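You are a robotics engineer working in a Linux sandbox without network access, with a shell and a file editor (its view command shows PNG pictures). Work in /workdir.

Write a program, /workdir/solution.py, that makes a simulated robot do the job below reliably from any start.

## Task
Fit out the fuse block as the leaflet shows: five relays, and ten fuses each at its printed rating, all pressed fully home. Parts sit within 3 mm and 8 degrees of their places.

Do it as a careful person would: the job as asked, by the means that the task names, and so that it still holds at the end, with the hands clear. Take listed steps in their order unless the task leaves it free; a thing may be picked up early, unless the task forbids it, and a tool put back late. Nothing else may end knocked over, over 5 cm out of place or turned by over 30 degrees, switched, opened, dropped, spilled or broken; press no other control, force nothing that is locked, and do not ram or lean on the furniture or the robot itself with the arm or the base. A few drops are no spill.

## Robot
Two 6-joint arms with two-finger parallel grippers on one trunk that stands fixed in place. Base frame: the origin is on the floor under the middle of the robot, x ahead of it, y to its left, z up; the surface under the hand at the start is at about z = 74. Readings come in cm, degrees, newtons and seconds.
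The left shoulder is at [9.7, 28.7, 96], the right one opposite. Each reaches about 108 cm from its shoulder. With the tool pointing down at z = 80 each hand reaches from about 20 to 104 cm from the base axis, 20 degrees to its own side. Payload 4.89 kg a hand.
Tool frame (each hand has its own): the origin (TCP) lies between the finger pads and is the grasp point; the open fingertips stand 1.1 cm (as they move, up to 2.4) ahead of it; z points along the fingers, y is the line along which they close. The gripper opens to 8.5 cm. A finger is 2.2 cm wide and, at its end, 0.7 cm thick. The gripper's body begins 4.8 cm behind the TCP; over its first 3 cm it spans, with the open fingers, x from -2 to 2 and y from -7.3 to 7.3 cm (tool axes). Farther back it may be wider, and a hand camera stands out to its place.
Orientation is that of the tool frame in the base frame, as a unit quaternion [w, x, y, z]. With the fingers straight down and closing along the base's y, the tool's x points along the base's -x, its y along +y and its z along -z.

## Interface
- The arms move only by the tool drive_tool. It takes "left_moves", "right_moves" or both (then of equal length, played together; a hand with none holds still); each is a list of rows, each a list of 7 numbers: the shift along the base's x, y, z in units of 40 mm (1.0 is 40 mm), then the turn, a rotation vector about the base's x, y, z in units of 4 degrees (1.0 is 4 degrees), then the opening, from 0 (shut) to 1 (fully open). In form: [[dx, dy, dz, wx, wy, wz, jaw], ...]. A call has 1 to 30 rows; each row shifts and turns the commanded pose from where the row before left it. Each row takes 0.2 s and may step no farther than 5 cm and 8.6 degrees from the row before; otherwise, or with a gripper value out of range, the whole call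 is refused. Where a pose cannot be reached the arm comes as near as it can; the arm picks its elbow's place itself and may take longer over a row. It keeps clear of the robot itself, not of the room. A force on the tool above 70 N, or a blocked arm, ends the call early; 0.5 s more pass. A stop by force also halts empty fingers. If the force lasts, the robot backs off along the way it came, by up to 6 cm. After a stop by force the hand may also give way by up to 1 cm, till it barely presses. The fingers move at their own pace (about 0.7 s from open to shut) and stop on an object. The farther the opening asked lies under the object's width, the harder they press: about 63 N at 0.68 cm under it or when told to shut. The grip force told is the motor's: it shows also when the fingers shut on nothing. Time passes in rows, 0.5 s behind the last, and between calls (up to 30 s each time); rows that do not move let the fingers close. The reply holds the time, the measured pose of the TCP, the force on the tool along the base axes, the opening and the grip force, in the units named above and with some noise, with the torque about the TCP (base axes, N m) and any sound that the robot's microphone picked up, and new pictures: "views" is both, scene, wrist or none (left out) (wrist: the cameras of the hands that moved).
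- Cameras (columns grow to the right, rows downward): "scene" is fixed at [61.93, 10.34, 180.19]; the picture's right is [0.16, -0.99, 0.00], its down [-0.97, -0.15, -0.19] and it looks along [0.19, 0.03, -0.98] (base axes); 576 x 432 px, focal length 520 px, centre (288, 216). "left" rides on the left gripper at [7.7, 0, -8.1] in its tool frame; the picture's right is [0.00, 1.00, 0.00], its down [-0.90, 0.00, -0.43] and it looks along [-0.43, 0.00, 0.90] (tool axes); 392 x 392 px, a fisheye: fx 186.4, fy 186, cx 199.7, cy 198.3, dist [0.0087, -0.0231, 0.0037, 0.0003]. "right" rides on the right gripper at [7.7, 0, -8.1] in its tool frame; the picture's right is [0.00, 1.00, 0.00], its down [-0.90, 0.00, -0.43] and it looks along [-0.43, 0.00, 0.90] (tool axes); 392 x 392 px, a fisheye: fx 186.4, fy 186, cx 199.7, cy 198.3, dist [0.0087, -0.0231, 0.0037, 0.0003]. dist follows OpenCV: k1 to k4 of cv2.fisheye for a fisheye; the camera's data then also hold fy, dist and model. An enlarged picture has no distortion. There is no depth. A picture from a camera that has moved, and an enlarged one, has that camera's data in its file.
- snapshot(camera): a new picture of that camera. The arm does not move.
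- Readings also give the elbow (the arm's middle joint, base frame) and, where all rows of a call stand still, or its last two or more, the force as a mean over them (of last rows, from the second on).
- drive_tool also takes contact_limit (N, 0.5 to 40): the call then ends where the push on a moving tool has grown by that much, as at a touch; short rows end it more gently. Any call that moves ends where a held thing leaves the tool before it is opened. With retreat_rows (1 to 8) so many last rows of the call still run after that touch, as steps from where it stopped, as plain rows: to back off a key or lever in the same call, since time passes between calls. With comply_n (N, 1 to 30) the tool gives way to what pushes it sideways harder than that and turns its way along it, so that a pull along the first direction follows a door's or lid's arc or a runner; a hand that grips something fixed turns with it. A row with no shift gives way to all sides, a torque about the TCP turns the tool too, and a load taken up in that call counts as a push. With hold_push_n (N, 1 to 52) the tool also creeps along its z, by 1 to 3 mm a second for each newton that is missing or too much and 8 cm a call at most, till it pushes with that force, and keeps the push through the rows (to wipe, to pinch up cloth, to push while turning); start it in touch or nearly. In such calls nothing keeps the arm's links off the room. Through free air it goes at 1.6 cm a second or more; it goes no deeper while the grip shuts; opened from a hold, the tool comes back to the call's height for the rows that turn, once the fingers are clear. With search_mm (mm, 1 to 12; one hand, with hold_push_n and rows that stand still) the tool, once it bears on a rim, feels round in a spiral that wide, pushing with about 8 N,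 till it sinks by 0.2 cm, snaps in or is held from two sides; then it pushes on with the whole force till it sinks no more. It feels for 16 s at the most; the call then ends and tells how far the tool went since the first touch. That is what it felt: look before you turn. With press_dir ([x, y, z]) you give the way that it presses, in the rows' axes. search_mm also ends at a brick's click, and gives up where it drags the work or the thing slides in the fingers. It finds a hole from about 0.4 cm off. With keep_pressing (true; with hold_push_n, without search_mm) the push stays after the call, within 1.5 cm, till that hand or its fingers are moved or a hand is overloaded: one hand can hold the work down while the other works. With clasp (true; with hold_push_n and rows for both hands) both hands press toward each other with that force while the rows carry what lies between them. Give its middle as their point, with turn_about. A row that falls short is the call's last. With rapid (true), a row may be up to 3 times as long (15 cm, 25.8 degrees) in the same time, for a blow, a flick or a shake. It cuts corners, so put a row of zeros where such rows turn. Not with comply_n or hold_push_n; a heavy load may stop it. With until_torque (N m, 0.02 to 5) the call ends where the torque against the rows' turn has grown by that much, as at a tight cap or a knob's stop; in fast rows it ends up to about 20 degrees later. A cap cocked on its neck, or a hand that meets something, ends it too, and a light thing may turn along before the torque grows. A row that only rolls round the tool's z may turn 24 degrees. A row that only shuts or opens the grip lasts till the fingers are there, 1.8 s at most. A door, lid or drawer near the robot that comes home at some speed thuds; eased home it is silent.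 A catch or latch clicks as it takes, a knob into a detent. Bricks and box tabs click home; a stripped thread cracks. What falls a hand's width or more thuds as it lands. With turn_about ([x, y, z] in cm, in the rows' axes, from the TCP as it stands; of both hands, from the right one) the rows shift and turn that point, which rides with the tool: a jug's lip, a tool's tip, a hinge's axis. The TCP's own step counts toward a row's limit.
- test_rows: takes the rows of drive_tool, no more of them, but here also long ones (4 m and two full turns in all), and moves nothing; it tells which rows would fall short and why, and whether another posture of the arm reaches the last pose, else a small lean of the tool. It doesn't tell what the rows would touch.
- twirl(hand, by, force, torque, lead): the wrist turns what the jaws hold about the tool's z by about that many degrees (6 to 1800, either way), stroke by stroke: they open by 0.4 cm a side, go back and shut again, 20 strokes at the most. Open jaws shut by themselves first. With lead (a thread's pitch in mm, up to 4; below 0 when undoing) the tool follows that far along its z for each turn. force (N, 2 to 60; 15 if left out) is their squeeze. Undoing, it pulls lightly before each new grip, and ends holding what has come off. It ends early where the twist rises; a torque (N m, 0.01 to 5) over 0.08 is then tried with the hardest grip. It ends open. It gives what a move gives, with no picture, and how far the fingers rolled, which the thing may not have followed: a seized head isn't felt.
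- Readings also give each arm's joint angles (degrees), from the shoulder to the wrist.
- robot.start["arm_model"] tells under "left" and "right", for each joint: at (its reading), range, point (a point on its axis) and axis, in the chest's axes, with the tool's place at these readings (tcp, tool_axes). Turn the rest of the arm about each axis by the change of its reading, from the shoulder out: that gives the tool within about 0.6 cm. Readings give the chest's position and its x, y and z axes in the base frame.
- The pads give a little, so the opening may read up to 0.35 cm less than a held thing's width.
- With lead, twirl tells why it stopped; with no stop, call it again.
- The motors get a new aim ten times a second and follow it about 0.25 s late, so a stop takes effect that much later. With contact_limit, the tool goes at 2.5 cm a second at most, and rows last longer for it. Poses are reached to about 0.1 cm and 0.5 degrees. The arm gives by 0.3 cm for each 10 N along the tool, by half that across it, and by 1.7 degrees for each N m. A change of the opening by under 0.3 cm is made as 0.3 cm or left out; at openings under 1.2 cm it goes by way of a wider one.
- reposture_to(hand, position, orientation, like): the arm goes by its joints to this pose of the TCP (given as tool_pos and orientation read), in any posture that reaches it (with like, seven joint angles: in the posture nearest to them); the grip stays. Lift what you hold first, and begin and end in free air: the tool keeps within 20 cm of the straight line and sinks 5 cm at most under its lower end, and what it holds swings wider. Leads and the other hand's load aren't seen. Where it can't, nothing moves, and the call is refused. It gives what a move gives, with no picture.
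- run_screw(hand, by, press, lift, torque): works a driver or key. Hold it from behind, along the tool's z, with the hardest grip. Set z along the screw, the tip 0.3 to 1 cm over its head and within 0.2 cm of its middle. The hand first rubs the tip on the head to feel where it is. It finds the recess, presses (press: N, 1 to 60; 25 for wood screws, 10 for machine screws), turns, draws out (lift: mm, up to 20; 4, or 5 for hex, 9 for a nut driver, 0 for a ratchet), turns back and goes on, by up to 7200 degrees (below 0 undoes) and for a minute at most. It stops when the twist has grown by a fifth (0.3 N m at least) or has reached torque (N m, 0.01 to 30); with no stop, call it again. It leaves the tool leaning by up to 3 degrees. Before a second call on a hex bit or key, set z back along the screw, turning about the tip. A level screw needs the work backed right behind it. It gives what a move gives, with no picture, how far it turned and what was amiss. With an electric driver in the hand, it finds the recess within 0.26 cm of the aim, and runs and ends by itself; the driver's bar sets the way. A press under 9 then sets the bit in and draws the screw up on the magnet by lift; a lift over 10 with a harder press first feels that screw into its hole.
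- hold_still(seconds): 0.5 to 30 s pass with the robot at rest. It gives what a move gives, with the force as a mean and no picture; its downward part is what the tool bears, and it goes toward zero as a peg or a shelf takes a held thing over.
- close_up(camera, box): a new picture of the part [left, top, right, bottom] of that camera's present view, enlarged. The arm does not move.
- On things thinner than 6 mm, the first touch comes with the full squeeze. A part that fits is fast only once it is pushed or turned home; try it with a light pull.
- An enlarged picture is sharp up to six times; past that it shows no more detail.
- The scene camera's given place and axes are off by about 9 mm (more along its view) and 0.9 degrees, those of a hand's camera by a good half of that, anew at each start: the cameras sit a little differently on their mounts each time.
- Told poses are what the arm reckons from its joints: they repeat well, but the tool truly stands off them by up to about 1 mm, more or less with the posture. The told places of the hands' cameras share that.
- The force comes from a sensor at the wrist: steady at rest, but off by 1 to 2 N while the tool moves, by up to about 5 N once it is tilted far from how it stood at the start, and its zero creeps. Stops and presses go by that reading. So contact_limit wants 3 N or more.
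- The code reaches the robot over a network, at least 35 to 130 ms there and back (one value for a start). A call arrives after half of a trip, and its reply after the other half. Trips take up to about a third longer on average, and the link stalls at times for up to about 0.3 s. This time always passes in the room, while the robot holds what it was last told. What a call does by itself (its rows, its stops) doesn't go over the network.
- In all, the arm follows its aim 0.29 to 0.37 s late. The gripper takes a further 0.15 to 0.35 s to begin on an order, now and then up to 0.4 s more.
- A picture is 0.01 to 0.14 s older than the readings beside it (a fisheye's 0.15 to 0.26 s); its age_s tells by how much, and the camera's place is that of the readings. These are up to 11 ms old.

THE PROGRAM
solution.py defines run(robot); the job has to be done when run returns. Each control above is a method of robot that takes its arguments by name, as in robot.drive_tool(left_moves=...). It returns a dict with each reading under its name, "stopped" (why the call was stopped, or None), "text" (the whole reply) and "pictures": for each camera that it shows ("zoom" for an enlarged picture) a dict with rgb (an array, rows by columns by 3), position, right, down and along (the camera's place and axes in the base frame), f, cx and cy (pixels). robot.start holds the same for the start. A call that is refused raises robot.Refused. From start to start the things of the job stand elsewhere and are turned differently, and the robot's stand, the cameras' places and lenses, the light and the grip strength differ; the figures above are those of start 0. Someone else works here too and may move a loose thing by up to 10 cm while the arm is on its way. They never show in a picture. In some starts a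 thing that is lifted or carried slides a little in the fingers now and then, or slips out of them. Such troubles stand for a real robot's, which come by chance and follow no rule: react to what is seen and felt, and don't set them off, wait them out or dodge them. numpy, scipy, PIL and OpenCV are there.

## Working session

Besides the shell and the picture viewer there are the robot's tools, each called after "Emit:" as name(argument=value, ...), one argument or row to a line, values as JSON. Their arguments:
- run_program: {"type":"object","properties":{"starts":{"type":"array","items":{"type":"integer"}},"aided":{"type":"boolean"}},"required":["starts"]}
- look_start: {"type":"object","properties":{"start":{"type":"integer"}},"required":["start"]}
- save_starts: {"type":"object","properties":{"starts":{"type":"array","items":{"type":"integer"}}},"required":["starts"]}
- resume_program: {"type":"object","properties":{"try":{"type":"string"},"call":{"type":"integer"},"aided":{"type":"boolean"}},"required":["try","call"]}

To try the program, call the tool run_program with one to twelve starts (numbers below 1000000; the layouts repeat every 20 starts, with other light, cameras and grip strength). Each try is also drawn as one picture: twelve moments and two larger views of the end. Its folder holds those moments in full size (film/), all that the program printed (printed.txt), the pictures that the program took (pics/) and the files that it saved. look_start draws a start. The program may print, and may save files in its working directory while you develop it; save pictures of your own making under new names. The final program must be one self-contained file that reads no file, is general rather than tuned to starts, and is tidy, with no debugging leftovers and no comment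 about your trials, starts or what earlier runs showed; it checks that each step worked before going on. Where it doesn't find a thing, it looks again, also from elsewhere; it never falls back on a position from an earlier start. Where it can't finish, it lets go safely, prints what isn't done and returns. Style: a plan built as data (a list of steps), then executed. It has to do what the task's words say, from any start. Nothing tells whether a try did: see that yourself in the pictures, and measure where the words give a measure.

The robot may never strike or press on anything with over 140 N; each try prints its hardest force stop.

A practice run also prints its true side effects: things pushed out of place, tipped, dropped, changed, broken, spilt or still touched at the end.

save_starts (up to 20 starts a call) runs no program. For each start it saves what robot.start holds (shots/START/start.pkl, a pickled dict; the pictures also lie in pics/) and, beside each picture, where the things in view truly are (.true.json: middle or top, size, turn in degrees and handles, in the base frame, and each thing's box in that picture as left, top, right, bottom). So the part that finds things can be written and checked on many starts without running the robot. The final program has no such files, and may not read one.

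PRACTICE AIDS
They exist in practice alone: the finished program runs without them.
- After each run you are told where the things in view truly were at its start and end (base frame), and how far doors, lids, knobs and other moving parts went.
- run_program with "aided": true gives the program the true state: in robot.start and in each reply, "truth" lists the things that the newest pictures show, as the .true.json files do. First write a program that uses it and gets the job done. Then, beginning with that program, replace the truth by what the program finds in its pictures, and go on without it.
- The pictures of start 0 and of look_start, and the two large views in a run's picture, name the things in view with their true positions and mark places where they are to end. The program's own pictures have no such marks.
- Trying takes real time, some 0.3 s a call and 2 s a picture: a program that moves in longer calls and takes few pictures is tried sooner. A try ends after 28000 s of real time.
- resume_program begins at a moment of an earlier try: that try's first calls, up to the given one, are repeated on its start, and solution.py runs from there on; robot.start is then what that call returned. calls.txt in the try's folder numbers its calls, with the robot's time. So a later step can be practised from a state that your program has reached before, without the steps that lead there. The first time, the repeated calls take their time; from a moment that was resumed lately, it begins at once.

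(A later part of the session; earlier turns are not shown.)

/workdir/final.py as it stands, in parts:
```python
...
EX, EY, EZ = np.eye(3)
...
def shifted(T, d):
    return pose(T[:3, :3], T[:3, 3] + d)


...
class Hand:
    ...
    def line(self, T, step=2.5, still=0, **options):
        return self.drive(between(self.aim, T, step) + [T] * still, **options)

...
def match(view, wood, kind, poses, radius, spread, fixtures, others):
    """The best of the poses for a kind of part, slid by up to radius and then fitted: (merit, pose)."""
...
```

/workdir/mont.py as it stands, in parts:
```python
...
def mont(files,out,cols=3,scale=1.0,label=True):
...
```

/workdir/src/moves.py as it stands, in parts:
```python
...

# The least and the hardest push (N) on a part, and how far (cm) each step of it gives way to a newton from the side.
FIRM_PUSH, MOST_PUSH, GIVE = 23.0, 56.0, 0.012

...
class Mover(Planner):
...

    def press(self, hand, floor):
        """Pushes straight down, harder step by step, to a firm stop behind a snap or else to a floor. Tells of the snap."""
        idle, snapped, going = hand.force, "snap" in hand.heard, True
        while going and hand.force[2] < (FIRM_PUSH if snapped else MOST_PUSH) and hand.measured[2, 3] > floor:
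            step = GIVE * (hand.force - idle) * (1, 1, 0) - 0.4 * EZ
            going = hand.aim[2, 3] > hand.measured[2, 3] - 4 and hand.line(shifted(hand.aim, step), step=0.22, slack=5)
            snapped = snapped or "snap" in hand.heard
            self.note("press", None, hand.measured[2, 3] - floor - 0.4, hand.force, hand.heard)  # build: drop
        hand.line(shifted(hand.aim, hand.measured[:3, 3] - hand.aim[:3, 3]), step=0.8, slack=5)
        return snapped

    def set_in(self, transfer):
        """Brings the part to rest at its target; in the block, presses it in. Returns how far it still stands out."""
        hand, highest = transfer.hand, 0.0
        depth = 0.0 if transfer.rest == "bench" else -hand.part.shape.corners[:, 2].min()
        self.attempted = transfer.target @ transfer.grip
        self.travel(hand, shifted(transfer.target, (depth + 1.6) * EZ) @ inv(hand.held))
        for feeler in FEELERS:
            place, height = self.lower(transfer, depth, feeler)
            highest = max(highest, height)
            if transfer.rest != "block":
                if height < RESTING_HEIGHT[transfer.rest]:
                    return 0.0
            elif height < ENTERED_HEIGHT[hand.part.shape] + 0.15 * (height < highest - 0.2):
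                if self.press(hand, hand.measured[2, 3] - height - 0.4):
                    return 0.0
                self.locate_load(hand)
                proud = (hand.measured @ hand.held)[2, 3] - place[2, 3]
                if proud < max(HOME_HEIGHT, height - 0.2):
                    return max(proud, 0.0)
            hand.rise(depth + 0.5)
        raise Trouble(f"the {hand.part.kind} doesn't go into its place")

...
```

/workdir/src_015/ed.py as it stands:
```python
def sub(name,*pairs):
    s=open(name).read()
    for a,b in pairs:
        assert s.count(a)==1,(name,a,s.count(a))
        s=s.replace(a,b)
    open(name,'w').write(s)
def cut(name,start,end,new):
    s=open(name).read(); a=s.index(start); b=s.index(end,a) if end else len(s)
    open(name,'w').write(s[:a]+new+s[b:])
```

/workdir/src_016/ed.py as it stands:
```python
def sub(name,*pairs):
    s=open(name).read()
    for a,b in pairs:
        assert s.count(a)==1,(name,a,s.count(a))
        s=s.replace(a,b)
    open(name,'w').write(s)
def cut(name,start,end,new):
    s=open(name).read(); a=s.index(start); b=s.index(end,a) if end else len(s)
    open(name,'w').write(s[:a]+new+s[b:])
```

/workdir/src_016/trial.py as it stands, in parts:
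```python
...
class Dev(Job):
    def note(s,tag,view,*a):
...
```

```bash
cd /workdir; python - <<'E'
import sys; sys.path.insert(0,'src')
from ed import *
cut('src/moves.py','    def press(self, hand, floor):','    def set_in(','''    def push(self, hand, idle, floor, force, sound=None):
        """Pushes straight down, harder step by step, till a force, a floor or a sound is reached."""
        while hand.force[2] < force and hand.measured[2, 3] > floor and not (sound and sound in hand.heard):
            step = GIVE * (hand.force - idle) * (1, 1, 0) - 0.4 * EZ
            if hand.aim[2, 3] < hand.measured[2, 3] - 4 or not hand.line(shifted(hand.aim, step), step=0.22, slack=5):
                return
            self.note("press", None, hand.measured[2, 3] - floor - 0.4, hand.force, hand.heard)  # build: drop

    def press(self, hand, floor):
        """Presses a part till it snaps in, and then somewhat harder, against its stop. Tells whether it snapped."""
        idle = hand.force
        self.push(hand, idle, floor, MOST_PUSH, "snap")
        snapped = "snap" in hand.heard
        if snapped:
            self.push(hand, idle, floor, np.clip(hand.force[2] + 5, *LAST_PUSH))
        hand.line(shifted(hand.aim, hand.measured[:3, 3] - hand.aim[:3, 3]), step=0.8, slack=5)
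        return snapped

''')
sub('src/moves.py',('''# The least and the hardest push (N) on a part, and how far (cm) each step of it gives way to a newton from the side.
FIRM_PUSH, MOST_PUSH, GIVE = 23.0, 56.0, 0.012''','''# The hardest push (N), the range of the push behind a snap, and how far (cm) each step gives way to a newton from the side.
MOST_PUSH, LAST_PUSH, GIVE = 56.0, (21.0, 42.0), 0.012'''))
E
python build.py; cp final.py solution.py; cp final.py solution_v2.py; grep -n "def push(" -A 19 solution.py
```

```text
unused ['run'] twice ['LABELS', 'boxes']
2083 lines; 0 over 130; note 0
1754:    def push(self, hand, idle, floor, force, sound=None):
1755-        """Pushes straight down, harder step by step, till a force, a floor or a sound is reached."""
1756-        while hand.force[2] < force and hand.measured[2, 3] > floor and not (sound and sound in hand.heard):
1757-            step = GIVE * (hand.force - idle) * (1, 1, 0) - 0.4 * EZ
1758-            if hand.aim[2, 3] < hand.measured[2, 3] - 4 or not hand.line(shifted(hand.aim, step), step=0.22, slack=5):
1759-                return
1760-
1761-    def press(self, hand, floor):
1762-        """Presses a part till it snaps in, and then somewhat harder, against its stop. Tells whether it snapped."""
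1763-        idle = hand.force
1764-        self.push(hand, idle, floor, MOST_PUSH, "snap")
1765-        snapped = "snap" in hand.heard
1766-        if snapped:
1767-            self.push(hand, idle, floor, np.clip(hand.force[2] + 5, *LAST_PUSH))
1768-        hand.line(shifted(hand.aim, hand.measured[:3, 3] - hand.aim[:3, 3]), step=0.8, slack=5)
1769-        return snapped
1770-
1771-    def set_in(self, transfer):
1772-        """Brings the part to rest at its target; in the block, presses it in. Returns how far it still stands out."""
1773-        hand, highest = transfer.hand, 0.0
```

Emit:
run_program(
  starts=[400,401,402,404,408,409,412,413,416,419],
)

```text
start 400: the program ran to its end; ended at 1524 s after 970 calls; force stops 0; side effects: none; picture: runs/019_start400/film.png
truly, at the start (base frame, cm): green fuse middle [101.3, 37.6, 74.4], turned -3.0 degrees; red fuse middle [84.0, 35.5, 76.2], turned -90.0 degrees; yellow fuse middle [96.8, 24.1, 74.4], turned -67.0 degrees; blue fuse middle [72.3, 29.4, 74.4], turned -61.0 degrees; orange fuse middle [89.0, 40.7, 76.2], turned -90.0 degrees; yellow fuse middle [84.0, 38.1, 76.2], turned -90.0 degrees; green fuse middle [77.4, 37.7, 74.4], turned -79.0 degrees; orange fuse middle [86.3, 21.5, 74.7], turned 90.0 degrees; blue fuse middle [89.0, 32.9, 76.2], turned -90.0 degrees; red fuse middle [89.0, 38.1, 76.2], turned -90.0 degrees; black relay middle [96.1, -20.4, 75.4], turned 59.0 degrees; blue relay middle [84.0, -29.2, 76.5], turned -90.0 degrees; round flasher relay middle [96.3, -11.6, 75.5], turned -145.0 degrees; grey relay middle [73.7, -1.4, 75.4], turned -145.0 degrees; black relay middle [84.0, -24.2, 76.5], turned -90.0 degrees; purple fuse middle [84.0, 40.7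, 76.2], turned -90.0 degrees
truly, at the end (base frame, cm): green fuse middle [84.3, 1.1, 78.8], turned -90.0 degrees; red fuse middle [84.3, 14.1, 78.8], turned -90.0 degrees; yellow fuse middle [84.3, 3.7, 78.9], turned -90.0 degrees; blue fuse middle [84.3, -4.1, 78.8], turned -90.0 degrees; orange fuse middle [84.3, 6.3, 78.8], turned -90.0 degrees; yellow fuse middle [84.3, 11.5, 78.8], turned -90.0 degrees; green fuse middle [84.3, 16.7, 78.8], turned -90.0 degrees; orange fuse middle [84.3, -1.5, 78.9], turned -90.0 degrees; blue fuse middle [84.3, 8.9, 78.8], turned -90.0 degrees; red fuse middle [84.3, -6.7, 78.8], turned -90.0 degrees; black relay middle [89.9, -5.4, 79.2], turned -90.0 degrees; blue relay middle [89.9, 10.2, 79.2], turned -90.0 degrees; round flasher relay middle [89.9, 5.0, 79.5], turned -90.0 degrees; grey relay middle [89.9, -0.2, 79.2], turned -90.0 degrees; black relay middle [89.9, 15.4, 79.2], turned -90.0 degrees
Trying anew: the 30 A fuse doesn't go into its place
Trying anew: the fingers didn't close on the 20 A fuse
All five relays and ten fuses are home.

start 401: the program ran to its end; ended at 1543 s after 982 calls; force stops 0; side effects: none; picture: runs/019_start401/film.png
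truly, at the start (base frame, cm): green fuse middle [74.0, 30.5, 76.2], turned -90.0 degrees; red fuse middle [69.0, 30.5, 76.2], turned -90.0 degrees; yellow fuse middle [87.8, 22.7, 74.4], turned 3.0 degrees; blue fuse middle [53.5, 24.4, 74.4], turned 42.0 degrees; orange fuse middle [78.9, 43.9, 74.4], turned 20.0 degrees; yellow fuse middle [57.1, 30.2, 74.4], turned 77.0 degrees; green fuse middle [69.0, 27.9, 76.2], turned -90.0 degrees; orange fuse middle [88.1, 28.0, 74.4], turned -66.0 degrees; blue fuse middle [74.0, 27.9, 76.2], turned -90.0 degrees; red fuse middle [74.0, 33.1, 76.2], turned -90.0 degrees; black relay middle [74.0, -29.2, 76.5], turned -90.0 degrees; blue relay middle [74.3, -44.4, 75.4], turned -22.0 degrees; round flasher relay middle [69.6, -18.1, 75.5], turned 116.0 degrees; grey relay middle [59.6, -25.1, 75.4], turned -123.0 degrees; black relay middle [50.0, -23.3, 75.4], turned 107.0 degrees; purple fuse middle [69.0, 35.7, 76.2], turned -90.0 degrees
truly, at the end (base frame, cm): green fuse middle [69.3, -3.9, 78.8], turned -90.0 degrees; red fuse middle [69.3, 9.1, 78.8], turned -90.0 degrees; yellow fuse middle [69.3, -1.3, 78.9], turned 90.0 degrees; blue fuse middle [69.3, -9.1, 78.8], turned 90.0 degrees; orange fuse middle [69.3, -6.5, 78.8], turned 90.0 degrees; yellow fuse middle [69.3, 6.5, 78.9], turned -90.0 degrees; green fuse middle [69.3, 11.7, 78.8], turned -90.0 degrees; orange fuse middle [69.3, 1.3, 78.8], turned -90.0 degrees; blue fuse middle [69.3, 3.9, 78.8], turned -90.0 degrees; red fuse middle [69.3, -11.7, 78.9], turned -90.0 degrees; black relay middle [74.9, 10.4, 79.2], turned -90.0 degrees; blue relay middle [74.9, 5.2, 79.2], turned -90.0 degrees; round flasher relay middle [74.9, 0.0, 79.5],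 turned -91.0 degrees; grey relay middle [74.9, -5.2, 79.2], turned -90.0 degrees; black relay middle [74.9, -10.4, 79.2], turned -90.0 degrees
Trying anew: the right hand was stopped on its way (stopped in row 10 (right hand): the held thing left the tool; the commanded pose is now the measured one)
All five relays and ten fuses are home.

start 402: the program ran to its end; ended at 1531 s after 987 calls; force stops 0; side effects: none; picture: runs/019_start402/film.png
truly, at the start (base frame, cm): green fuse middle [74.0, 20.5, 76.2], turned -90.0 degrees; red fuse middle [69.0, 20.5, 76.2], turned -90.0 degrees; yellow fuse middle [88.5, 14.5, 74.4], turned -18.0 degrees; blue fuse middle [60.3, 15.0, 74.4], turned 75.0 degrees; orange fuse middle [88.0, 26.4, 74.4], turned 171.0 degrees; yellow fuse middle [61.1, 30.1, 74.4], turned -52.0 degrees; green fuse middle [61.3, 8.4, 74.4], turned -81.0 degrees; orange fuse middle [74.0, 15.3, 76.2], turned -90.0 degrees; blue fuse middle [74.0, 17.9, 76.2], turned -90.0 degrees; red fuse middle [79.5, 28.2, 74.4], turned -28.0 degrees; black relay middle [74.0, -39.2, 76.5], turned -90.0 degrees; blue relay middle [53.7, -39.7, 75.4], turned 94.0 degrees; round flasher relay middle [81.1, -30.4, 75.5], turned 47.0 degrees; grey relay middle [70.7, -26.5, 75.7], turned -90.0 degrees; black relay middle [69.0, -39.2, 76.5], turned -90.0 degrees; purple fuse middle [69.0, 25.7, 76.2], turned -90.0 degrees
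truly, at the end (base frame, cm): green fuse middle [69.3, 1.7, 78.9], turned -90.0 degrees; red fuse middle [69.3, -0.9, 78.9], turned -90.0 degrees; yellow fuse middle [69.3, -11.3, 78.9], turned -90.0 degrees; blue fuse middle [69.3, -19.1, 78.9], turned 90.0 degrees; orange fuse middle [69.3, -16.5, 78.9], turned 90.0 degrees; yellow fuse middle [69.3, -3.5, 78.9], turned 90.0 degrees; green fuse middle [69.3, -13.9, 78.9], turned -90.0 degrees; orange fuse middle [69.3, -8.7, 78.9], turned -90.0 degrees; blue fuse middle [69.3, -6.1, 78.9], turned -90.0 degrees; red fuse middle [69.3, -21.7, 78.8], turned -90.0 degrees; black relay middle [74.9, 0.4, 79.2], turned -90.0 degrees; blue relay middle [74.9, -4.8, 79.2], turned -90.0 degrees; round flasher relay middle [74.9, -10.0, 79.5], turned -91.0 degrees; grey relay middle [74.9, -15.2, 79.2], turned -90.0 degrees; black relay middle [74.9, -20.4, 79.2], turned -90.0 degrees
Trying anew: the right hand was stopped on its way (stopped in row 18 (right hand): the held thing left the tool; the commanded pose is now the measured one)
Trying anew: the left hand was stopped on its way (stopped in row 9 (left hand): the held thing left the tool; the commanded pose is now the measured one)
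All five relays and ten fuses are home.

start 404: the program ran to its end; ended at 1983 s after 1208 calls; force stops 1, the hardest at 94 N; side effects: none; picture: runs/019_start404/film.png
truly, at the start (base frame, cm): green fuse middle [74.0, 35.5, 76.2], turned -90.0 degrees; red fuse middle [56.3, 28.9, 74.4], turned -179.0 degrees; yellow fuse middle [86.4, 25.0, 74.4], turned 113.0 degrees; blue fuse middle [50.0, 27.7, 74.4], turned 90.0 degrees; orange fuse middle [76.9, 50.1, 74.4], turned -170.0 degrees; yellow fuse middle [60.6, 39.0, 74.4], turned -115.0 degrees; green fuse middle [69.0, 32.9, 76.2], turned -90.0 degrees; orange fuse middle [79.9, 16.8, 74.4], turned -87.0 degrees; blue fuse middle [74.0, 32.9, 76.2], turned -90.0 degrees; red fuse middle [81.4, 39.0, 74.4], turned 129.0 degrees; black relay middle [90.7, -28.0, 75.4], turned -16.0 degrees; blue relay middle [71.3, -34.6, 75.8], turned -115.0 degrees; round flasher relay middle [78.4, -19.2, 75.5], turned 69.0 degrees; grey relay middle [61.1, -13.7, 75.4], turned -141.0 degrees; black relay middle [60.1, -26.6, 75.4], turned -78.0 degrees; purple fuse middle [69.0, 40.7, 76.2], turned -90.0 degrees
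truly, at the end (base frame, cm): green fuse middle [69.3, 1.1, 78.8], turned -90.0 degrees; red fuse middle [69.3, -6.7, 78.8], turned -90.0 degrees; yellow fuse middle [69.3, 3.7, 78.8], turned 90.0 degrees; blue fuse middle [69.3, 8.9, 78.8], turned 90.0 degrees; orange fuse middle [69.3, 6.3, 78.9], turned 90.0 degrees; yellow fuse middle [69.3, 11.5, 78.9], turned -90.0 degrees; green fuse middle [69.3, 16.7, 78.9], turned -90.0 degrees; orange fuse middle [69.3, -1.5, 78.8], turned -90.0 degrees; blue fuse middle [69.3, -4.1, 78.9], turned -90.0 degrees; red fuse middle [69.3, 14.1, 78.9], turned 90.0 degrees; black relay middle [74.9, -5.4, 79.2], turned -90.0 degrees; blue relay middle [74.9, 10.2, 79.2], turned -90.0 degrees; round flasher relay middle [74.9, 5.0, 79.5], turned -90.0 degrees; grey relay middle [74.9, -0.2, 79.2], turned -90.0 degrees; black relay middle [74.9, 15.4, 79.2], turned -90.0 degrees
Trying anew: the right hand was stopped on its way (stopped in row 19 (right hand): the held thing left the tool; the commanded pose is now the measured one)
Trying anew: the left hand was stopped on its way (stopped in row 4 (left hand): the held thing left the tool; the commanded pose is now the measured one)
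Trying anew: the flasher is no longer where it was
Trying anew: the right hand was stopped on its way (stopped in row 5 (right hand): the held thing left the tool; the commanded pose is now the measured one)
Trying anew: the 60 A fuse has slid far in the fingers
All five relays and ten fuses are home.

start 408: the program ran to its end; ended at 1326 s after 849 calls; force stops 0; side effects: none; picture: runs/019_start408/film.png
truly, at the start (base frame, cm): green fuse middle [64.0, 30.5, 76.2], turned -90.0 degrees; red fuse middle [59.0, 30.5, 76.2], turned -90.0 degrees; yellow fuse middle [60.6, 17.7, 74.6], turned 103.0 degrees; blue fuse middle [59.0, 25.3, 76.2], turned -90.0 degrees; orange fuse middle [65.1, 42.5, 74.4], turned 167.0 degrees; yellow fuse middle [59.0, 33.1, 76.2], turned -90.0 degrees; green fuse middle [59.0, 27.9, 76.2], turned -90.0 degrees; orange fuse middle [78.3, 20.2, 74.4], turned 87.0 degrees; blue fuse middle [64.0, 27.9, 76.2], turned -90.0 degrees; red fuse middle [80.5, 31.7, 74.4], turned 14.0 degrees; black relay middle [71.8, -20.0, 75.4], turned 86.0 degrees; blue relay middle [46.2, -32.5, 75.4], turned -67.0 degrees; round flasher relay middle [65.5, -18.7, 75.5], turned -67.0 degrees; grey relay middle [53.8, -20.4, 75.4], turned -49.0 degrees; black relay middle [59.0, -29.2, 76.5], turned -90.0 degrees; purple fuse middle [59.0, 35.7, 76.2], turned -90.0 degrees
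truly, at the end (base frame, cm): green fuse middle [59.3, -3.9, 78.9], turned -90.0 degrees; red fuse middle [59.3, 9.1, 78.8], turned -90.0 degrees; yellow fuse middle [59.3, -1.3, 78.8], turned 90.0 degrees; blue fuse middle [59.3, 3.9, 78.9], turned -90.0 degrees; orange fuse middle [59.3, 1.3, 78.8], turned 90.0 degrees; yellow fuse middle [59.3, 6.5, 78.8], turned -90.0 degrees; green fuse middle [59.3, 11.7, 78.9], turned -90.0 degrees; orange fuse middle [59.3, -6.5, 78.9], turned 90.0 degrees; blue fuse middle [59.3, -9.1, 78.8], turned -90.0 degrees; red fuse middle [59.3, -11.7, 78.9], turned 90.0 degrees; black relay middle [64.9, -10.4, 79.2], turned -90.0 degrees; blue relay middle [64.9, 5.2, 79.2], turned -90.0 degrees; round flasher relay middle [64.9, 0.0, 79.5], turned -91.0 degrees; grey relay middle [64.9, -5.2, 79.2], turned -90.0 degrees; black relay middle [64.9, 10.4, 79.2], turned -90.0 degrees
All five relays and ten fuses are home.

start 409: the program ran to its end; ended at 1540 s after 963 calls; force stops 0; side effects: none; picture: runs/019_start409/film.png
truly, at the start (base frame, cm): green fuse middle [80.4, 16.7, 74.4], turned 147.0 degrees; red fuse middle [69.0, 25.5, 76.2], turned -90.0 degrees; yellow fuse middle [82.8, -2.8, 74.4], turned 130.0 degrees; blue fuse middle [69.0, 20.3, 76.2], turned -90.0 degrees; orange fuse middle [81.4, 36.0, 74.4], turned -145.0 degrees; yellow fuse middle [69.0, 28.1, 76.2], turned -90.0 degrees; green fuse middle [69.0, 22.9, 76.2], turned -90.0 degrees; orange fuse middle [85.0, 6.1, 74.4], turned 169.0 degrees; blue fuse middle [74.0, 22.9, 76.2], turned -90.0 degrees; red fuse middle [74.0, 28.1, 76.2], turned -90.0 degrees; black relay middle [74.0, -34.2, 76.5], turned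 -90.0 degrees; blue relay middle [58.3, -31.3, 75.4], turned -67.0 degrees; round flasher relay middle [81.3, -23.6, 75.5], turned 52.0 degrees; grey relay middle [71.1, -21.6, 75.7], turned -98.0 degrees; black relay middle [69.0, -34.2, 76.5], turned -90.0 degrees; purple fuse middle [69.0, 30.7, 76.2], turned -90.0 degrees
truly, at the end (base frame, cm): green fuse middle [69.3, -8.9, 78.8], turned 90.0 degrees; red fuse middle [69.3, 4.1, 78.8], turned -90.0 degrees; yellow fuse middle [69.3, -6.3, 78.8], turned 90.0 degrees; blue fuse middle [69.3, -1.1, 78.8], turned -90.0 degrees; orange fuse middle [69.3, -3.7, 78.8], turned 90.0 degrees; yellow fuse middle [69.3, 1.5, 78.9], turned -90.0 degrees; green fuse middle [69.3, 6.7, 78.8], turned -90.0 degrees; orange fuse middle [69.3, -11.5, 78.8], turned 90.0 degrees; blue fuse middle [69.3, -14.1, 78.8], turned -90.0 degrees; red fuse middle [69.3, -16.7, 78.8], turned -90.0 degrees; black relay middle [74.9, 5.4, 79.2], turned -90.0 degrees; blue relay middle [74.9, 0.2, 79.2], turned -90.0 degrees; round flasher relay middle [74.9, -5.0, 79.5], turned -91.0 degrees; grey relay middle [74.9, -10.2, 79.2], turned -90.0 degrees; black relay middle [74.9, -15.4, 79.2], turned -90.0 degrees
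Trying anew: the blue relay is no longer where it was
Trying anew: the left hand was stopped on its way (stopped in row 25 (left hand): the held thing left the tool; the commanded pose is now the measured one)
All five relays and ten fuses are home.

start 412: the program ran to its end; ended at 1498 s after 931 calls; force stops 0; side effects: none; picture: runs/019_start412/film.png
truly, at the start (base frame, cm): green fuse middle [84.0, 20.5, 76.2], turned -90.0 degrees; red fuse middle [79.0, 20.5, 76.2], turned -90.0 degrees; yellow fuse middle [83.6, 8.0, 74.6], turned 90.0 degrees; blue fuse middle [79.0, 15.3, 76.2], turned -90.0 degrees; orange fuse middle [97.4, 24.6, 74.4], turned 40.0 degrees; yellow fuse middle [68.5, 23.1, 74.4], turned 160.0 degrees; green fuse middle [71.6, 4.3, 74.4], turned 27.0 degrees; orange fuse middle [88.9, 6.3, 74.6], turned 1.0 degrees; blue fuse middle [99.3, 13.3, 74.4], turned 130.0 degrees; red fuse middle [90.8, 24.8, 74.4], turned 105.0 degrees; black relay middle [84.0, -39.2, 76.5], turned -90.0 degrees; blue relay middle [62.9, -40.9, 75.4], turned 17.0 degrees; round flasher relay middle [82.3, -28.8, 75.5], turned -83.0 degrees; grey relay middle [70.7, -33.3, 75.4], turned 113.0 degrees; black relay middle [79.0, -39.2, 76.5], turned -90.0 degrees; purple fuse middle [79.0, 25.7, 76.2], turned -90.0 degrees
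truly, at the end (base frame, cm): green fuse middle [79.3, 1.7, 78.9], turned -90.0 degrees; red fuse middle [79.3, -0.9, 78.9], turned -90.0 degrees; yellow fuse middle [79.3, -11.3, 78.8], turned 90.0 degrees; blue fuse middle [79.3, -6.1, 78.9], turned -90.0 degrees; orange fuse middle [79.3, -8.7, 78.8], turned 90.0 degrees; yellow fuse middle [79.3, -3.5, 78.9], turned 90.0 degrees; green fuse middle [79.3, -13.9, 78.9], turned 90.0 degrees; orange fuse middle [79.3, -16.5, 78.8], turned -90.0 degrees; blue fuse middle [79.3, -19.1, 78.9], turned -90.0 degrees; red fuse middle [79.3, -21.7, 78.8], turned 90.0 degrees; black relay middle [84.9, 0.4, 79.2], turned -90.0 degrees; blue relay middle [84.9, -4.8, 79.2], turned -90.0 degrees; round flasher relay middle [84.9, -9.9, 79.5], turned -89.0 degrees; grey relay middle [84.9, -15.2, 79.2], turned -90.0 degrees; black relay middle [84.9, -20.4, 79.2], turned -90.0 degrees
All five relays and ten fuses are home.

start 413: the program ran to its end; ended at 1789 s after 1144 calls; force stops 1, the hardest at 70 N; side effects: none; picture: runs/019_start413/film.png
truly, at the start (base frame, cm): green fuse middle [102.4, 18.4, 74.4], turned 44.0 degrees; red fuse middle [84.0, 20.5, 76.2], turned -90.0 degrees; yellow fuse middle [88.7, 6.4, 74.7], turned 90.0 degrees; blue fuse middle [71.5, -4.6, 74.4], turned -172.0 degrees; orange fuse middle [107.3, 24.6, 74.4], turned 90.0 degrees; yellow fuse middle [84.0, 23.1, 76.2], turned -90.0 degrees; green fuse middle [84.0, 17.9, 76.2], turned -90.0 degrees; orange fuse middle [96.9, 5.0, 74.4], turned -178.0 degrees; blue fuse middle [92.9, 16.2, 74.4], turned 180.0 degrees; red fuse middle [98.4, 12.5, 74.4], turned 167.0 degrees; black relay middle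 [97.3, -41.9, 75.4], turned -116.0 degrees; blue relay middle [84.0, -44.2, 76.5], turned -90.0 degrees; round flasher relay middle [99.1, -30.5, 75.5], turned -75.0 degrees; grey relay middle [79.1, -29.9, 75.4], turned -141.0 degrees; black relay middle [84.0, -39.2, 76.5], turned -90.0 degrees; purple fuse middle [84.0, 25.7, 76.2], turned -90.0 degrees
truly, at the end (base frame, cm): green fuse middle [84.3, -13.9, 78.9], turned 90.0 degrees; red fuse middle [84.3, -0.9, 78.8], turned -90.0 degrees; yellow fuse middle [84.3, -11.3, 78.8], turned -90.0 degrees; blue fuse middle [84.3, -6.1, 78.9], turned -90.0 degrees; orange fuse middle [84.3, -16.5, 78.8], turned 90.0 degrees; yellow fuse middle [84.3, -3.5, 78.9], turned -90.0 degrees; green fuse middle [84.3, 1.7, 78.9], turned -90.0 degrees; orange fuse middle [84.3, -8.7, 78.9], turned -90.0 degrees; blue fuse middle [84.3, -19.1, 78.9], turned -90.0 degrees; red fuse middle [84.3, -21.7, 78.8], turned -90.0 degrees; black relay middle [89.9, -20.4, 79.2], turned -90.0 degrees; blue relay middle [89.9, -4.8, 79.2], turned -90.0 degrees; round flasher relay middle [89.9, -10.0, 79.5], turned -91.0 degrees; grey relay middle [89.9, -15.2, 79.2], turned -90.0 degrees; black relay middle [89.9, 0.4, 79.2], turned -90.0 degrees
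Trying anew: the black relay has slid far in the fingers
Trying anew: the fingers didn't close on the black relay
All five relays and ten fuses are home.

start 416: the program ran to its end; ended at 1441 s after 941 calls; force stops 0; side effects: none; picture: runs/019_start416/film.png
truly, at the start (base frame, cm): green fuse middle [82.6, 27.0, 74.4], turned -146.0 degrees; red fuse middle [56.6, 27.2, 74.4], turned -173.0 degrees; yellow fuse middle [74.7, 15.3, 74.4], turned -105.0 degrees; blue fuse middle [45.2, 12.8, 74.4], turned -61.0 degrees; orange fuse middle [78.2, 41.7, 74.4], turned 63.0 degrees; yellow fuse middle [45.1, 33.5, 74.4], turned 140.0 degrees; green fuse middle [64.0, 22.9, 76.2], turned -90.0 degrees; orange fuse middle [69.0, 20.3, 76.2], turned -90.0 degrees; blue fuse middle [69.0, 22.9, 76.2], turned -90.0 degrees; red fuse middle [81.3, 34.5, 74.4], turned -18.0 degrees; black relay middle [69.0, -34.2, 76.5], turned -90.0 degrees; blue relay middle [77.2, -35.2, 75.4], turned 141.0 degrees; round flasher relay middle [69.0, -29.2, 76.8], turned -90.0 degrees; grey relay middle [63.4, -22.9, 75.5], turned -90.0 degrees; black relay middle [54.2, -39.7, 75.4], turned -109.0 degrees; purple fuse middle [64.0, 30.7, 76.2], turned -90.0 degrees
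truly, at the end (base frame, cm): green fuse middle [64.3, -8.9, 78.8], turned 90.0 degrees; red fuse middle [64.3, -16.7, 78.9], turned -90.0 degrees; yellow fuse middle [64.3, -6.3, 78.9], turned -90.0 degrees; blue fuse middle [64.3, -14.1, 78.8], turned -90.0 degrees; orange fuse middle [64.3, -11.5, 78.8], turned 90.0 degrees; yellow fuse middle [64.3, 1.5, 78.8], turned 90.0 degrees; green fuse middle [64.3, 6.7, 78.8], turned -90.0 degrees; orange fuse middle [64.3, -3.7, 78.9], turned -90.0 degrees; blue fuse middle [64.3, -1.1, 78.8], turned -90.0 degrees; red fuse middle [64.3, 4.1, 78.9], turned 90.0 degrees; black relay middle [69.9, 5.4, 79.2], turned -90.0 degrees; blue relay middle [69.9, 0.2, 79.2], turned -90.0 degrees; round flasher relay middle [69.9, -5.0, 79.5], turned -91.0 degrees; grey relay middle [69.9, -10.2, 79.2], turned -90.0 degrees; black relay middle [69.9, -15.4, 79.2], turned -90.0 degrees
All five relays and ten fuses are home.

start 419: the program ran to its end; ended at 1595 s after 1043 calls; force stops 0; side effects: none; picture: runs/019_start419/film.png
truly, at the start (base frame, cm): green fuse middle [93.5, 40.2, 74.4], turned -109.0 degrees; red fuse middle [74.0, 35.5, 76.2], turned -90.0 degrees; yellow fuse middle [83.1, 25.1, 74.4], turned 158.0 degrees; blue fuse middle [74.0, 30.3, 76.2], turned -90.0 degrees; orange fuse middle [83.5, 46.8, 74.4], turned -75.0 degrees; yellow fuse middle [76.6, 45.7, 74.5], turned 139.0 degrees; green fuse middle [74.0, 32.9, 76.2], turned -90.0 degrees; orange fuse middle [91.1, 32.7, 74.4], turned -178.0 degrees; blue fuse middle [84.2, 35.8, 74.4], turned 26.0 degrees; red fuse middle [83.7, 41.8, 74.4], turned 83.0 degrees; black relay middle [87.0, -19.6, 75.4],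 turned 165.0 degrees; blue relay middle [70.8, -36.8, 75.4], turned 79.0 degrees; round flasher relay middle [80.5, -13.4, 75.5], turned 85.0 degrees; grey relay middle [74.0, -19.2, 76.5], turned -90.0 degrees; black relay middle [74.0, -24.2, 76.5], turned -90.0 degrees; purple fuse middle [74.0, 40.7, 76.2], turned -90.0 degrees
truly, at the end (base frame, cm): green fuse middle [74.3, 1.1, 78.9], turned -90.0 degrees; red fuse middle [74.3, 14.1, 78.8], turned -90.0 degrees; yellow fuse middle [74.3, 11.5, 78.9], turned 90.0 degrees; blue fuse middle [74.3, 8.9, 78.8], turned -90.0 degrees; orange fuse middle [74.3, 6.3, 78.9], turned -90.0 degrees; yellow fuse middle [74.3, 3.7, 78.8], turned 90.0 degrees; green fuse middle [74.3, 16.7, 78.9], turned -90.0 degrees; orange fuse middle [74.3, -1.5, 78.8], turned 90.0 degrees; blue fuse middle [74.3, -4.1, 78.9], turned 90.0 degrees; red fuse middle [74.3, -6.7, 78.9], turned 90.0 degrees; black relay middle [79.9, -5.4, 79.2], turned -90.0 degrees; blue relay middle [79.9, 10.2, 79.2], turned -90.0 degrees; round flasher relay middle [79.9, 5.0, 79.5], turned -91.0 degrees; grey relay middle [79.9, -0.2, 79.2], turned -90.0 degrees; black relay middle [79.9, 15.4, 79.2], turned -90.0 degrees
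All five relays and ten fuses are home.
```

```bash
cd /workdir; ls runs/019_start404 runs/019_start404/film; ls runs/019_start404/pics | wc -l; ls runs/019_start404/pics | head -5; grep -v "drive_tool$\|close_up$\|snapshot$" runs/019_start404/calls.txt | cut -c1-200 | head -20; grep -v "drive_tool$\|close_up$\|snapshot$" runs/019_start413/calls.txt | cut -c1-200 | head; cat runs/019_start404/printed.txt
```

```text
runs/019_start404:
calls.txt
film
film.png
pics
printed.txt
solution.py

runs/019_start404/film:
00_0s.png
01_44s.png
02_98s.png
03_168s.png
04_274s.png
05_432s.png
06_712s.png
07_878s.png
08_1084s.png
09_1344s.png
10_1655s.png
11_1983s.png
466
000_left.json
000_left.png
000_right.json
000_right.png
000_scene.json
Trying anew: the right hand was stopped on its way (stopped in row 19 (right hand): the held thing left the tool; the commanded pose is now the measured one)
Trying anew: the left hand was stopped on its way (stopped in row 4 (left hand): the held thing left the tool; the commanded pose is now the measured one)
Trying anew: the flasher is no longer where it was
Trying anew: the right hand was stopped on its way (stopped in row 5 (right hand): the held thing left the tool; the commanded pose is now the measured one)
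Trying anew: the 60 A fuse has slid far in the fingers
All five relays and ten fuses are home.
```

View /workdir/runs/019_start404/film.png

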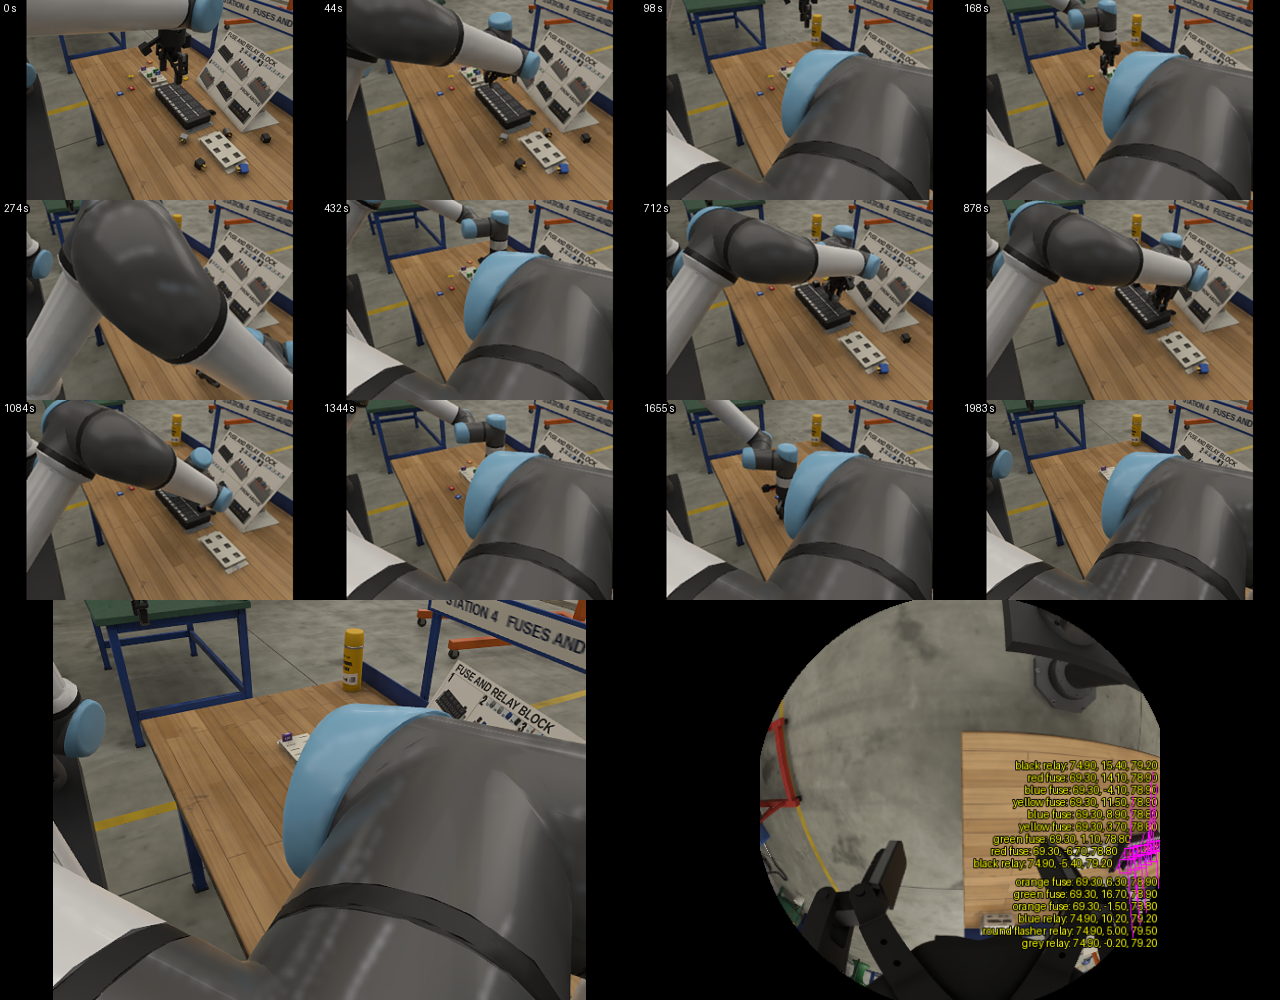

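```bash
cd /workdir; cat > presses.py <<'E'
import sys,re
rows=[l.split() for l in open(f'runs/{sys.argv[1]}/calls.txt') if re.match(r'\d+ ',l)]
n=[int(r[0]) for r in rows]; t=[float(r[1]) for r in rows]; k=[r[3] for r in rows]
i=0
while i<len(rows):
    if k[i]=='close_up' and i+2<len(rows) and k[i+1]=='close_up' and k[i+2]=='drive_tool':
        j=i+2
        while j<len(rows) and k[j]=='drive_tool': j+=1
        if j-i>7: print(n[i+2],round(t[i+2]),' '.join(f'{t[m]-t[m-1]:.1f}' for m in range(i+2,min(j,i+22))))
        i=j
    else: i+=1
E
python presses.py 019_start404; echo; python presses.py 019_start413 | head -8; grep -l "STOP\|70 N" runs/*/log.txt | head -20; grep -h -B3 -A3 "70 N" runs/01[45]*/log.txt | cut -c1-220 | head -50
```

```text
243 437 1.3 2.7 1.2 1.2 1.1 1.2 1.2 1.1 1.2 1.4 1.3 1.6 6.4 1.2 1.2 1.1
355 627 1.3 1.1 1.2 2.9 1.1 1.2 1.2 1.1 1.2 1.2 1.1 1.4 1.4 1.5 3.3
406 711 1.2 1.2 1.2 2.9 1.2 1.1 1.2 1.1 1.2 1.2 1.1 1.4 1.4 1.5 7.4 1.2 1.2 1.1
502 868 1.3 1.2 2.8 1.1 1.2 1.1 1.2 1.2 1.1 1.2 1.1 1.6 1.4 1.5 4.7 1.1 1.2 1.2
573 980 1.3 1.1 1.2 2.9 1.2 1.1 1.2 1.1 1.2 1.1 1.2 1.2 1.5 1.4 1.6 9.3 3.0 1.2 1.1 1.2
608 1033 1.3 1.1 3.5 1.2 1.2 1.1 1.2 1.2 1.1 1.4 1.6 7.9 3.4 1.1 1.2
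633 1076 1.2 1.2 1.1 3.5 1.2 1.2 1.1 1.2 1.1 1.2 1.1 1.4 0.9
702 1190 1.2 3.5 1.1 1.2 1.2 1.2 1.1 1.4 1.6 8.8 1.1 1.2 1.1
747 1271 1.3 1.2 1.1 3.5 1.2 1.2 1.1 1.2 1.1 1.4 1.6 5.3
792 1345 1.3 1.1 1.2 3.3 1.2 1.1 1.2 1.1 1.2 1.2 1.3 1.6 7.0 1.1 1.2 1.2
867 1463 1.3 3.4 1.2 1.1 1.2 1.2 1.2 1.4 1.6 4.5 1.1
891 1500 1.3 3.3 1.2 1.2 1.1 1.2 1.1 1.2 1.8 1.5 5.6 1.2 1.1 1.2
964 1612 1.2 3.3 1.2 1.1 1.2 1.2 1.1 1.2 1.3 1.6 6.4 1.1 1.2 1.2
1036 1729 1.3 1.2 1.1 3.5 1.2 1.1 1.2 1.1 1.2 1.2 1.5 7.9 1.1 1.2
1085 1808 1.3 1.1 1.2 3.2 1.2 1.2 1.1 1.2 1.2 1.1 1.6 1.5 5.3 1.1 1.2 1.2
1134 1886 1.5 1.2 1.1 3.6 1.1 1.2 1.1 1.2 1.2 1.3 1.6 3.2 1.8

146 254 1.2 1.1 1.1 2.5 1.3 1.1
154 263 1.2 1.1 1.0 2.7 1.1 1.1 1.1 1.0 1.1 1.1 1.1 1.1 1.1 1.3 0.9
176 287 1.4 1.1 1.1 2.7 1.1 1.1 1.0 1.1 1.1 1.1 1.1 1.0 1.1 1.1 1.7
227 376 1.2 1.3 1.1 2.9 1.1 1.0 1.1 1.1 1.1 1.0 1.1 1.1 1.1 1.5 1.2 1.5 36.5 4.5 1.1 1.1
275 481 1.2 3.0 1.1 1.1 1.1 1.1 1.0 1.1 1.1 1.1 1.4 1.3 1.5 3.8 1.1 1.0 1.1
306 524 1.2 3.2 1.1 1.0 1.1 1.1 1.3 1.0 1.3 1.3 1.5 4.2 1.1 1.1 1.0
380 637 1.2 1.1 1.1 3.0 1.0 1.1 1.1 1.1 1.1 1.0 1.1 1.1 1.5 1.7 1.5 7.2 1.1 1.1 1.0
479 786 1.2 1.0 1.1 3.0 1.1 1.1 1.1 1.1 1.1 1.1 1.2 1.1 1.5 5.7 4.9 1.0
runs/011_start103/log.txt
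runs/011_start104/log.txt
runs/011_start105/log.txt
runs/012_start111/log.txt
runs/013_start106/log.txt
runs/013_start113/log.txt
runs/013_start116/log.txt
runs/014_start121/log.txt
runs/014_start122/log.txt
runs/014_start124/log.txt
runs/014_start134/log.txt
runs/014_start137/log.txt
runs/015_start203/log.txt
runs/015_start205/log.txt
runs/015_start208/log.txt
runs/015_start211/log.txt
runs/015_start212/log.txt
runs/015_start216/log.txt
runs/016_start202/log.txt
 345  seat 0.97 d=[0.0, -0.01, 0.0]
 349  lower block (0, 0) h=0.61 F[0.8, -1.1, 0.2] 
 349 LEFT PROUD
 364    STOPPED stopped in row 2 (right hand): the force on the tool passed its limit at 70 N (the readings are from after the stop); the commanded pose is 
 364   press h=-0.02 F[0.0, -1.4, 3.9] snap
 366   cost 30.2
 371  relook black relay 3.68 d=[-0.01, -0.02, -0.0] 0.1
--
 388  load 0.90 d=[-0.0, 0.0, -0.0] r=-0.1
 389  seat 0.98 d=[-0.0, -0.01, 0.01]
 391  lower block (0, 0) h=0.48 F[0.0, -0.4, -0.2] 
 395    STOPPED stopped in row 2 (right hand): the force on the tool passed its limit at 70 N (the readings are from after the stop); the commanded pose is 
 395   press h=-0.06 F[-0.2, 0.1, 2.9] snap
 398   cost 8.5
 403  relook 40 A fuse 2.63 d=[0.01, -0.02, 0.0] 0.3
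```

```bash
cd /workdir; cat > solution.py <<'E'
def run(robot):
    print(robot.start["clock"], robot.start.get("stopped"), robot.start.get("heard"), robot.start["right_force"], robot.start["left_force"])
E
```

```text
(no output)
```

Emit:
resume_program(
  try="019_start404",
  call=590,
)

```text
start 404: the program ran to its end; ended at 1012 s after 0 calls; force stops 0; side effects: none; picture: runs/020_start404/film.png
truly, at the start (base frame, cm): green fuse middle [74.0, 35.5, 76.2], turned -90.0 degrees; red fuse middle [56.3, 28.9, 74.4], turned -179.0 degrees; yellow fuse middle [86.4, 25.0, 74.4], turned 113.0 degrees; blue fuse middle [50.0, 27.7, 74.4], turned 90.0 degrees; orange fuse middle [76.9, 50.1, 74.4], turned -170.0 degrees; yellow fuse middle [60.6, 39.0, 74.4], turned -115.0 degrees; green fuse middle [69.0, 32.9, 76.2], turned -90.0 degrees; orange fuse middle [79.9, 16.8, 74.4], turned -87.0 degrees; blue fuse middle [74.0, 32.9, 76.2], turned -90.0 degrees; red fuse middle [81.4, 39.0, 74.4], turned 129.0 degrees; black relay middle [90.7, -28.0, 75.4], turned -16.0 degrees; blue relay middle [71.3, -34.6, 75.8], turned -115.0 degrees; round flasher relay middle [78.4, -19.2, 75.5], turned 69.0 degrees; grey relay middle [61.1, -13.7, 75.4], turned -141.0 degrees; black relay middle [60.1, -26.6, 75.4], turned -78.0 degrees; purple fuse middle [69.0, 40.7, 76.2], turned -90.0 degrees
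truly, at the end (base frame, cm): green fuse middle [74.0, 35.5, 76.2], turned -90.0 degrees; red fuse middle [56.3, 28.9, 74.4], turned -179.0 degrees; yellow fuse middle [86.4, 25.0, 74.4], turned 113.0 degrees; blue fuse middle [50.0, 27.7, 74.4], turned 90.0 degrees; orange fuse middle [76.9, 50.1, 74.4], turned -170.0 degrees; yellow fuse middle [60.6, 39.0, 74.4], turned -115.0 degrees; green fuse middle [69.0, 32.9, 76.2], turned -90.0 degrees; orange fuse middle [79.9, 16.8, 74.4], turned -87.0 degrees; blue fuse middle [74.0, 32.9, 76.2], turned -90.0 degrees; red fuse middle [81.4, 39.0, 74.4], turned 129.0 degrees; black relay middle [74.9, -5.4, 79.2], turned -90.0 degrees; blue relay middle [74.9, 10.2, 79.2], turned -90.0 degrees; round flasher relay middle [74.9, 5.0, 79.5], turned -90.0 degrees; grey relay middle [74.9, -0.2, 79.2], turned -90.0 degrees; black relay middle [74.9, 15.4, 79.2], turned -90.0 degrees; brown fuse middle [69.0, 27.7, 76.2], turned -90.0 degrees
1012.0 None None [0.2, 1.0, 0.6] [0.2, 0.1, 0.1]
```

```bash
cd /workdir; cp solution_v2.py solution.py; sed -n 631,665p runs/019_start404/calls.txt | tr '\n' ';'; echo; ls runs/019_start404/pics/*.png | sed -n 1,400p | xargs -n1 basename | tr '\n' ' ' | cut -c1-300; echo; python - <<'E'
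import re
for run,lo,hi in (('019_start404',620,660),('019_start413',135,230)):
    rows=[l.split() for l in open(f'runs/{run}/calls.txt') if re.match(r'\d+ ',l)]
    k=0
    for r in rows:
        if r[3] in('close_up','snapshot'):
            k+=1
            if lo<=int(r[0])<=hi: print(run,r[0],k,end='; ')
    print()
E
cat mont.py
```

```text
631 1074.5 s close_up;632 1075.3 s close_up;633 1076.5 s drive_tool;634 1077.7 s drive_tool;635 1078.8 s drive_tool;636 1082.3 s drive_tool;637 1083.5 s drive_tool;638 1084.7 s drive_tool;639 1085.8 s drive_tool;640 1087.0 s drive_tool;641 1088.1 s drive_tool;642 1089.3 s drive_tool;643 1090.4 s drive_tool;644 1091.8 s drive_tool;645 1092.7 s drive_tool;646 1092.8 s close_up;647 1094.9 s drive_tool;648 1097.9 s drive_tool;649 1102.7 s drive_tool;650 1104.0 s drive_tool;651 1105.6 s drive_tool;652 1111.8 s drive_tool;653 1115.9 s drive_tool;654 1118.1 s drive_tool;655 1118.2 s close_up;656 1120.6 s drive_tool;657 1121.8 s drive_tool;658 1122.0 s close_up;659 1128.6 s drive_tool;660 1129.7 s drive_tool;661 1130.9 s drive_tool;662 1132.0 s drive_tool;663 1132.3 s close_up;664 1133.8 s drive_tool;665 1135.0 s drive_tool;
000_left.png 000_right.png 000_scene.png 005_right.png 008_right.png 012_zoom.png 016_zoom.png 020_zoom.png 023_zoom.png 028_zoom.png 032_zoom.png 036_zoom.png 042_zoom.png 045_zoom.png 049_zoom.png 053_zoom.png 057_zoom.png 061_zoom.png 065_zoom.png 068_left.png 072_left.png 076_zoom.png 081_right.

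019_start404 623 123; 019_start404 627 124; 019_start404 631 125; 019_start404 632 126; 019_start404 646 127; 019_start404 655 128; 019_start404 658 129; 
019_start413 140 43; 019_start413 144 44; 019_start413 145 45; 019_start413 152 46; 019_start413 153 47; 019_start413 169 48; 019_start413 174 49; 019_start413 175 50; 019_start413 191 51; 019_start413 200 52; 019_start413 203 53; 019_start413 206 54; 019_start413 212 55; 019_start413 219 56; 019_start413 225 57; 019_start413 226 58; 
import sys
from PIL import Image, ImageDraw
def mont(files,out,cols=3,scale=1.0,label=True):
    ims=[Image.open(f).convert('RGB') for f in files]
    ims=[i.resize((int(i.width*scale),int(i.height*scale)),Image.LANCZOS) for i in ims]
    w=max(i.width for i in ims);h=max(i.height for i in ims)
    M=Image.new('RGB',(w*cols,h*((len(ims)+cols-1)//cols)))
    for k,i in enumerate(ims):
        if label: ImageDraw.Draw(i).text((2,2),files[k].split('/')[-1],fill=(255,0,255))
        M.paste(i,((k%cols)*w,(k//cols)*h))
    M.save(out)
if __name__=='__main__':
    mont(sys.argv[4:],sys.argv[1],int(sys.argv[2]),float(sys.argv[3]))
```

```bash
cd /workdir; a=runs/019_start404/pics; b=runs/019_start413/pics; python mont.py v/a.png 4 0.55 $a/623_zoom.png $a/631_zoom.png $a/632_zoom.png $a/646_zoom.png $b/140_zoom.png $b/144_zoom.png $b/152_zoom.png $b/153_zoom.png $b/169_zoom.png $b/174_zoom.png $b/191_zoom.png $b/200_zoom.png; python -c "
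from PIL import Image; print(Image.open('v/a.png').size)"
```

```text
(1568, 392)Traceback (most recent call last):
  File "/workdir/mont.py", line 13, in <module>
    mont(sys.argv[4:],sys.argv[1],int(sys.argv[2]),float(sys.argv[3]))
    ~~~~^^^^^^^^^^^^^^^^^^^^^^^^^^^^^^^^^^^^^^^^^^^^^^^^^^^^^^^^^^^^^^
  File "/workdir/mont.py", line 4, in mont
    ims=[Image.open(f).convert('RGB') for f in files]
         ~~~~~~~~~~^^^
    fp = builtins.open(filename, "rb")
FileNotFoundError: [Errno 2] No such file or directory: 'runs/019_start404/pics/623_zoom.png'
```

View /workdir/v/a.png

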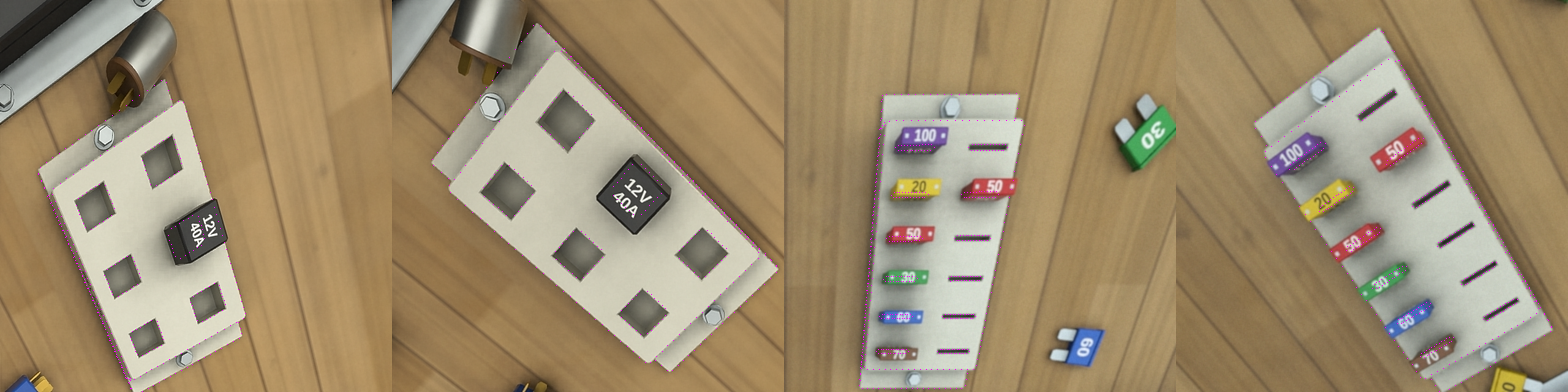

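```bash
cd /workdir; cat > callpics.py <<'E'
import re,glob,os,sys
from mont import mont
def pics(run,calls):
    rows=[l.split() for l in open(f'runs/{run}/calls.txt') if re.match(r'\d+ ',l)]
    ids=[int(r[0]) for r in rows if r[3] in('close_up','snapshot')]
    fs=sorted([f for f in glob.glob(f'runs/{run}/pics/*.png') if not os.path.basename(f).startswith('000_')],key=lambda f:int(os.path.basename(f).split('_')[0]))
    assert len(fs)==len(ids),(len(fs),len(ids))
    return [fs[ids.index(c)] for c in calls]
if __name__=='__main__':
    mont(pics('019_start404',[623,631,632,646])+pics('019_start413',[140,144,152,153,169,174,191,200]),'v/b.png',4,0.9)
E
python callpics.py
```

```text
(no output)
```

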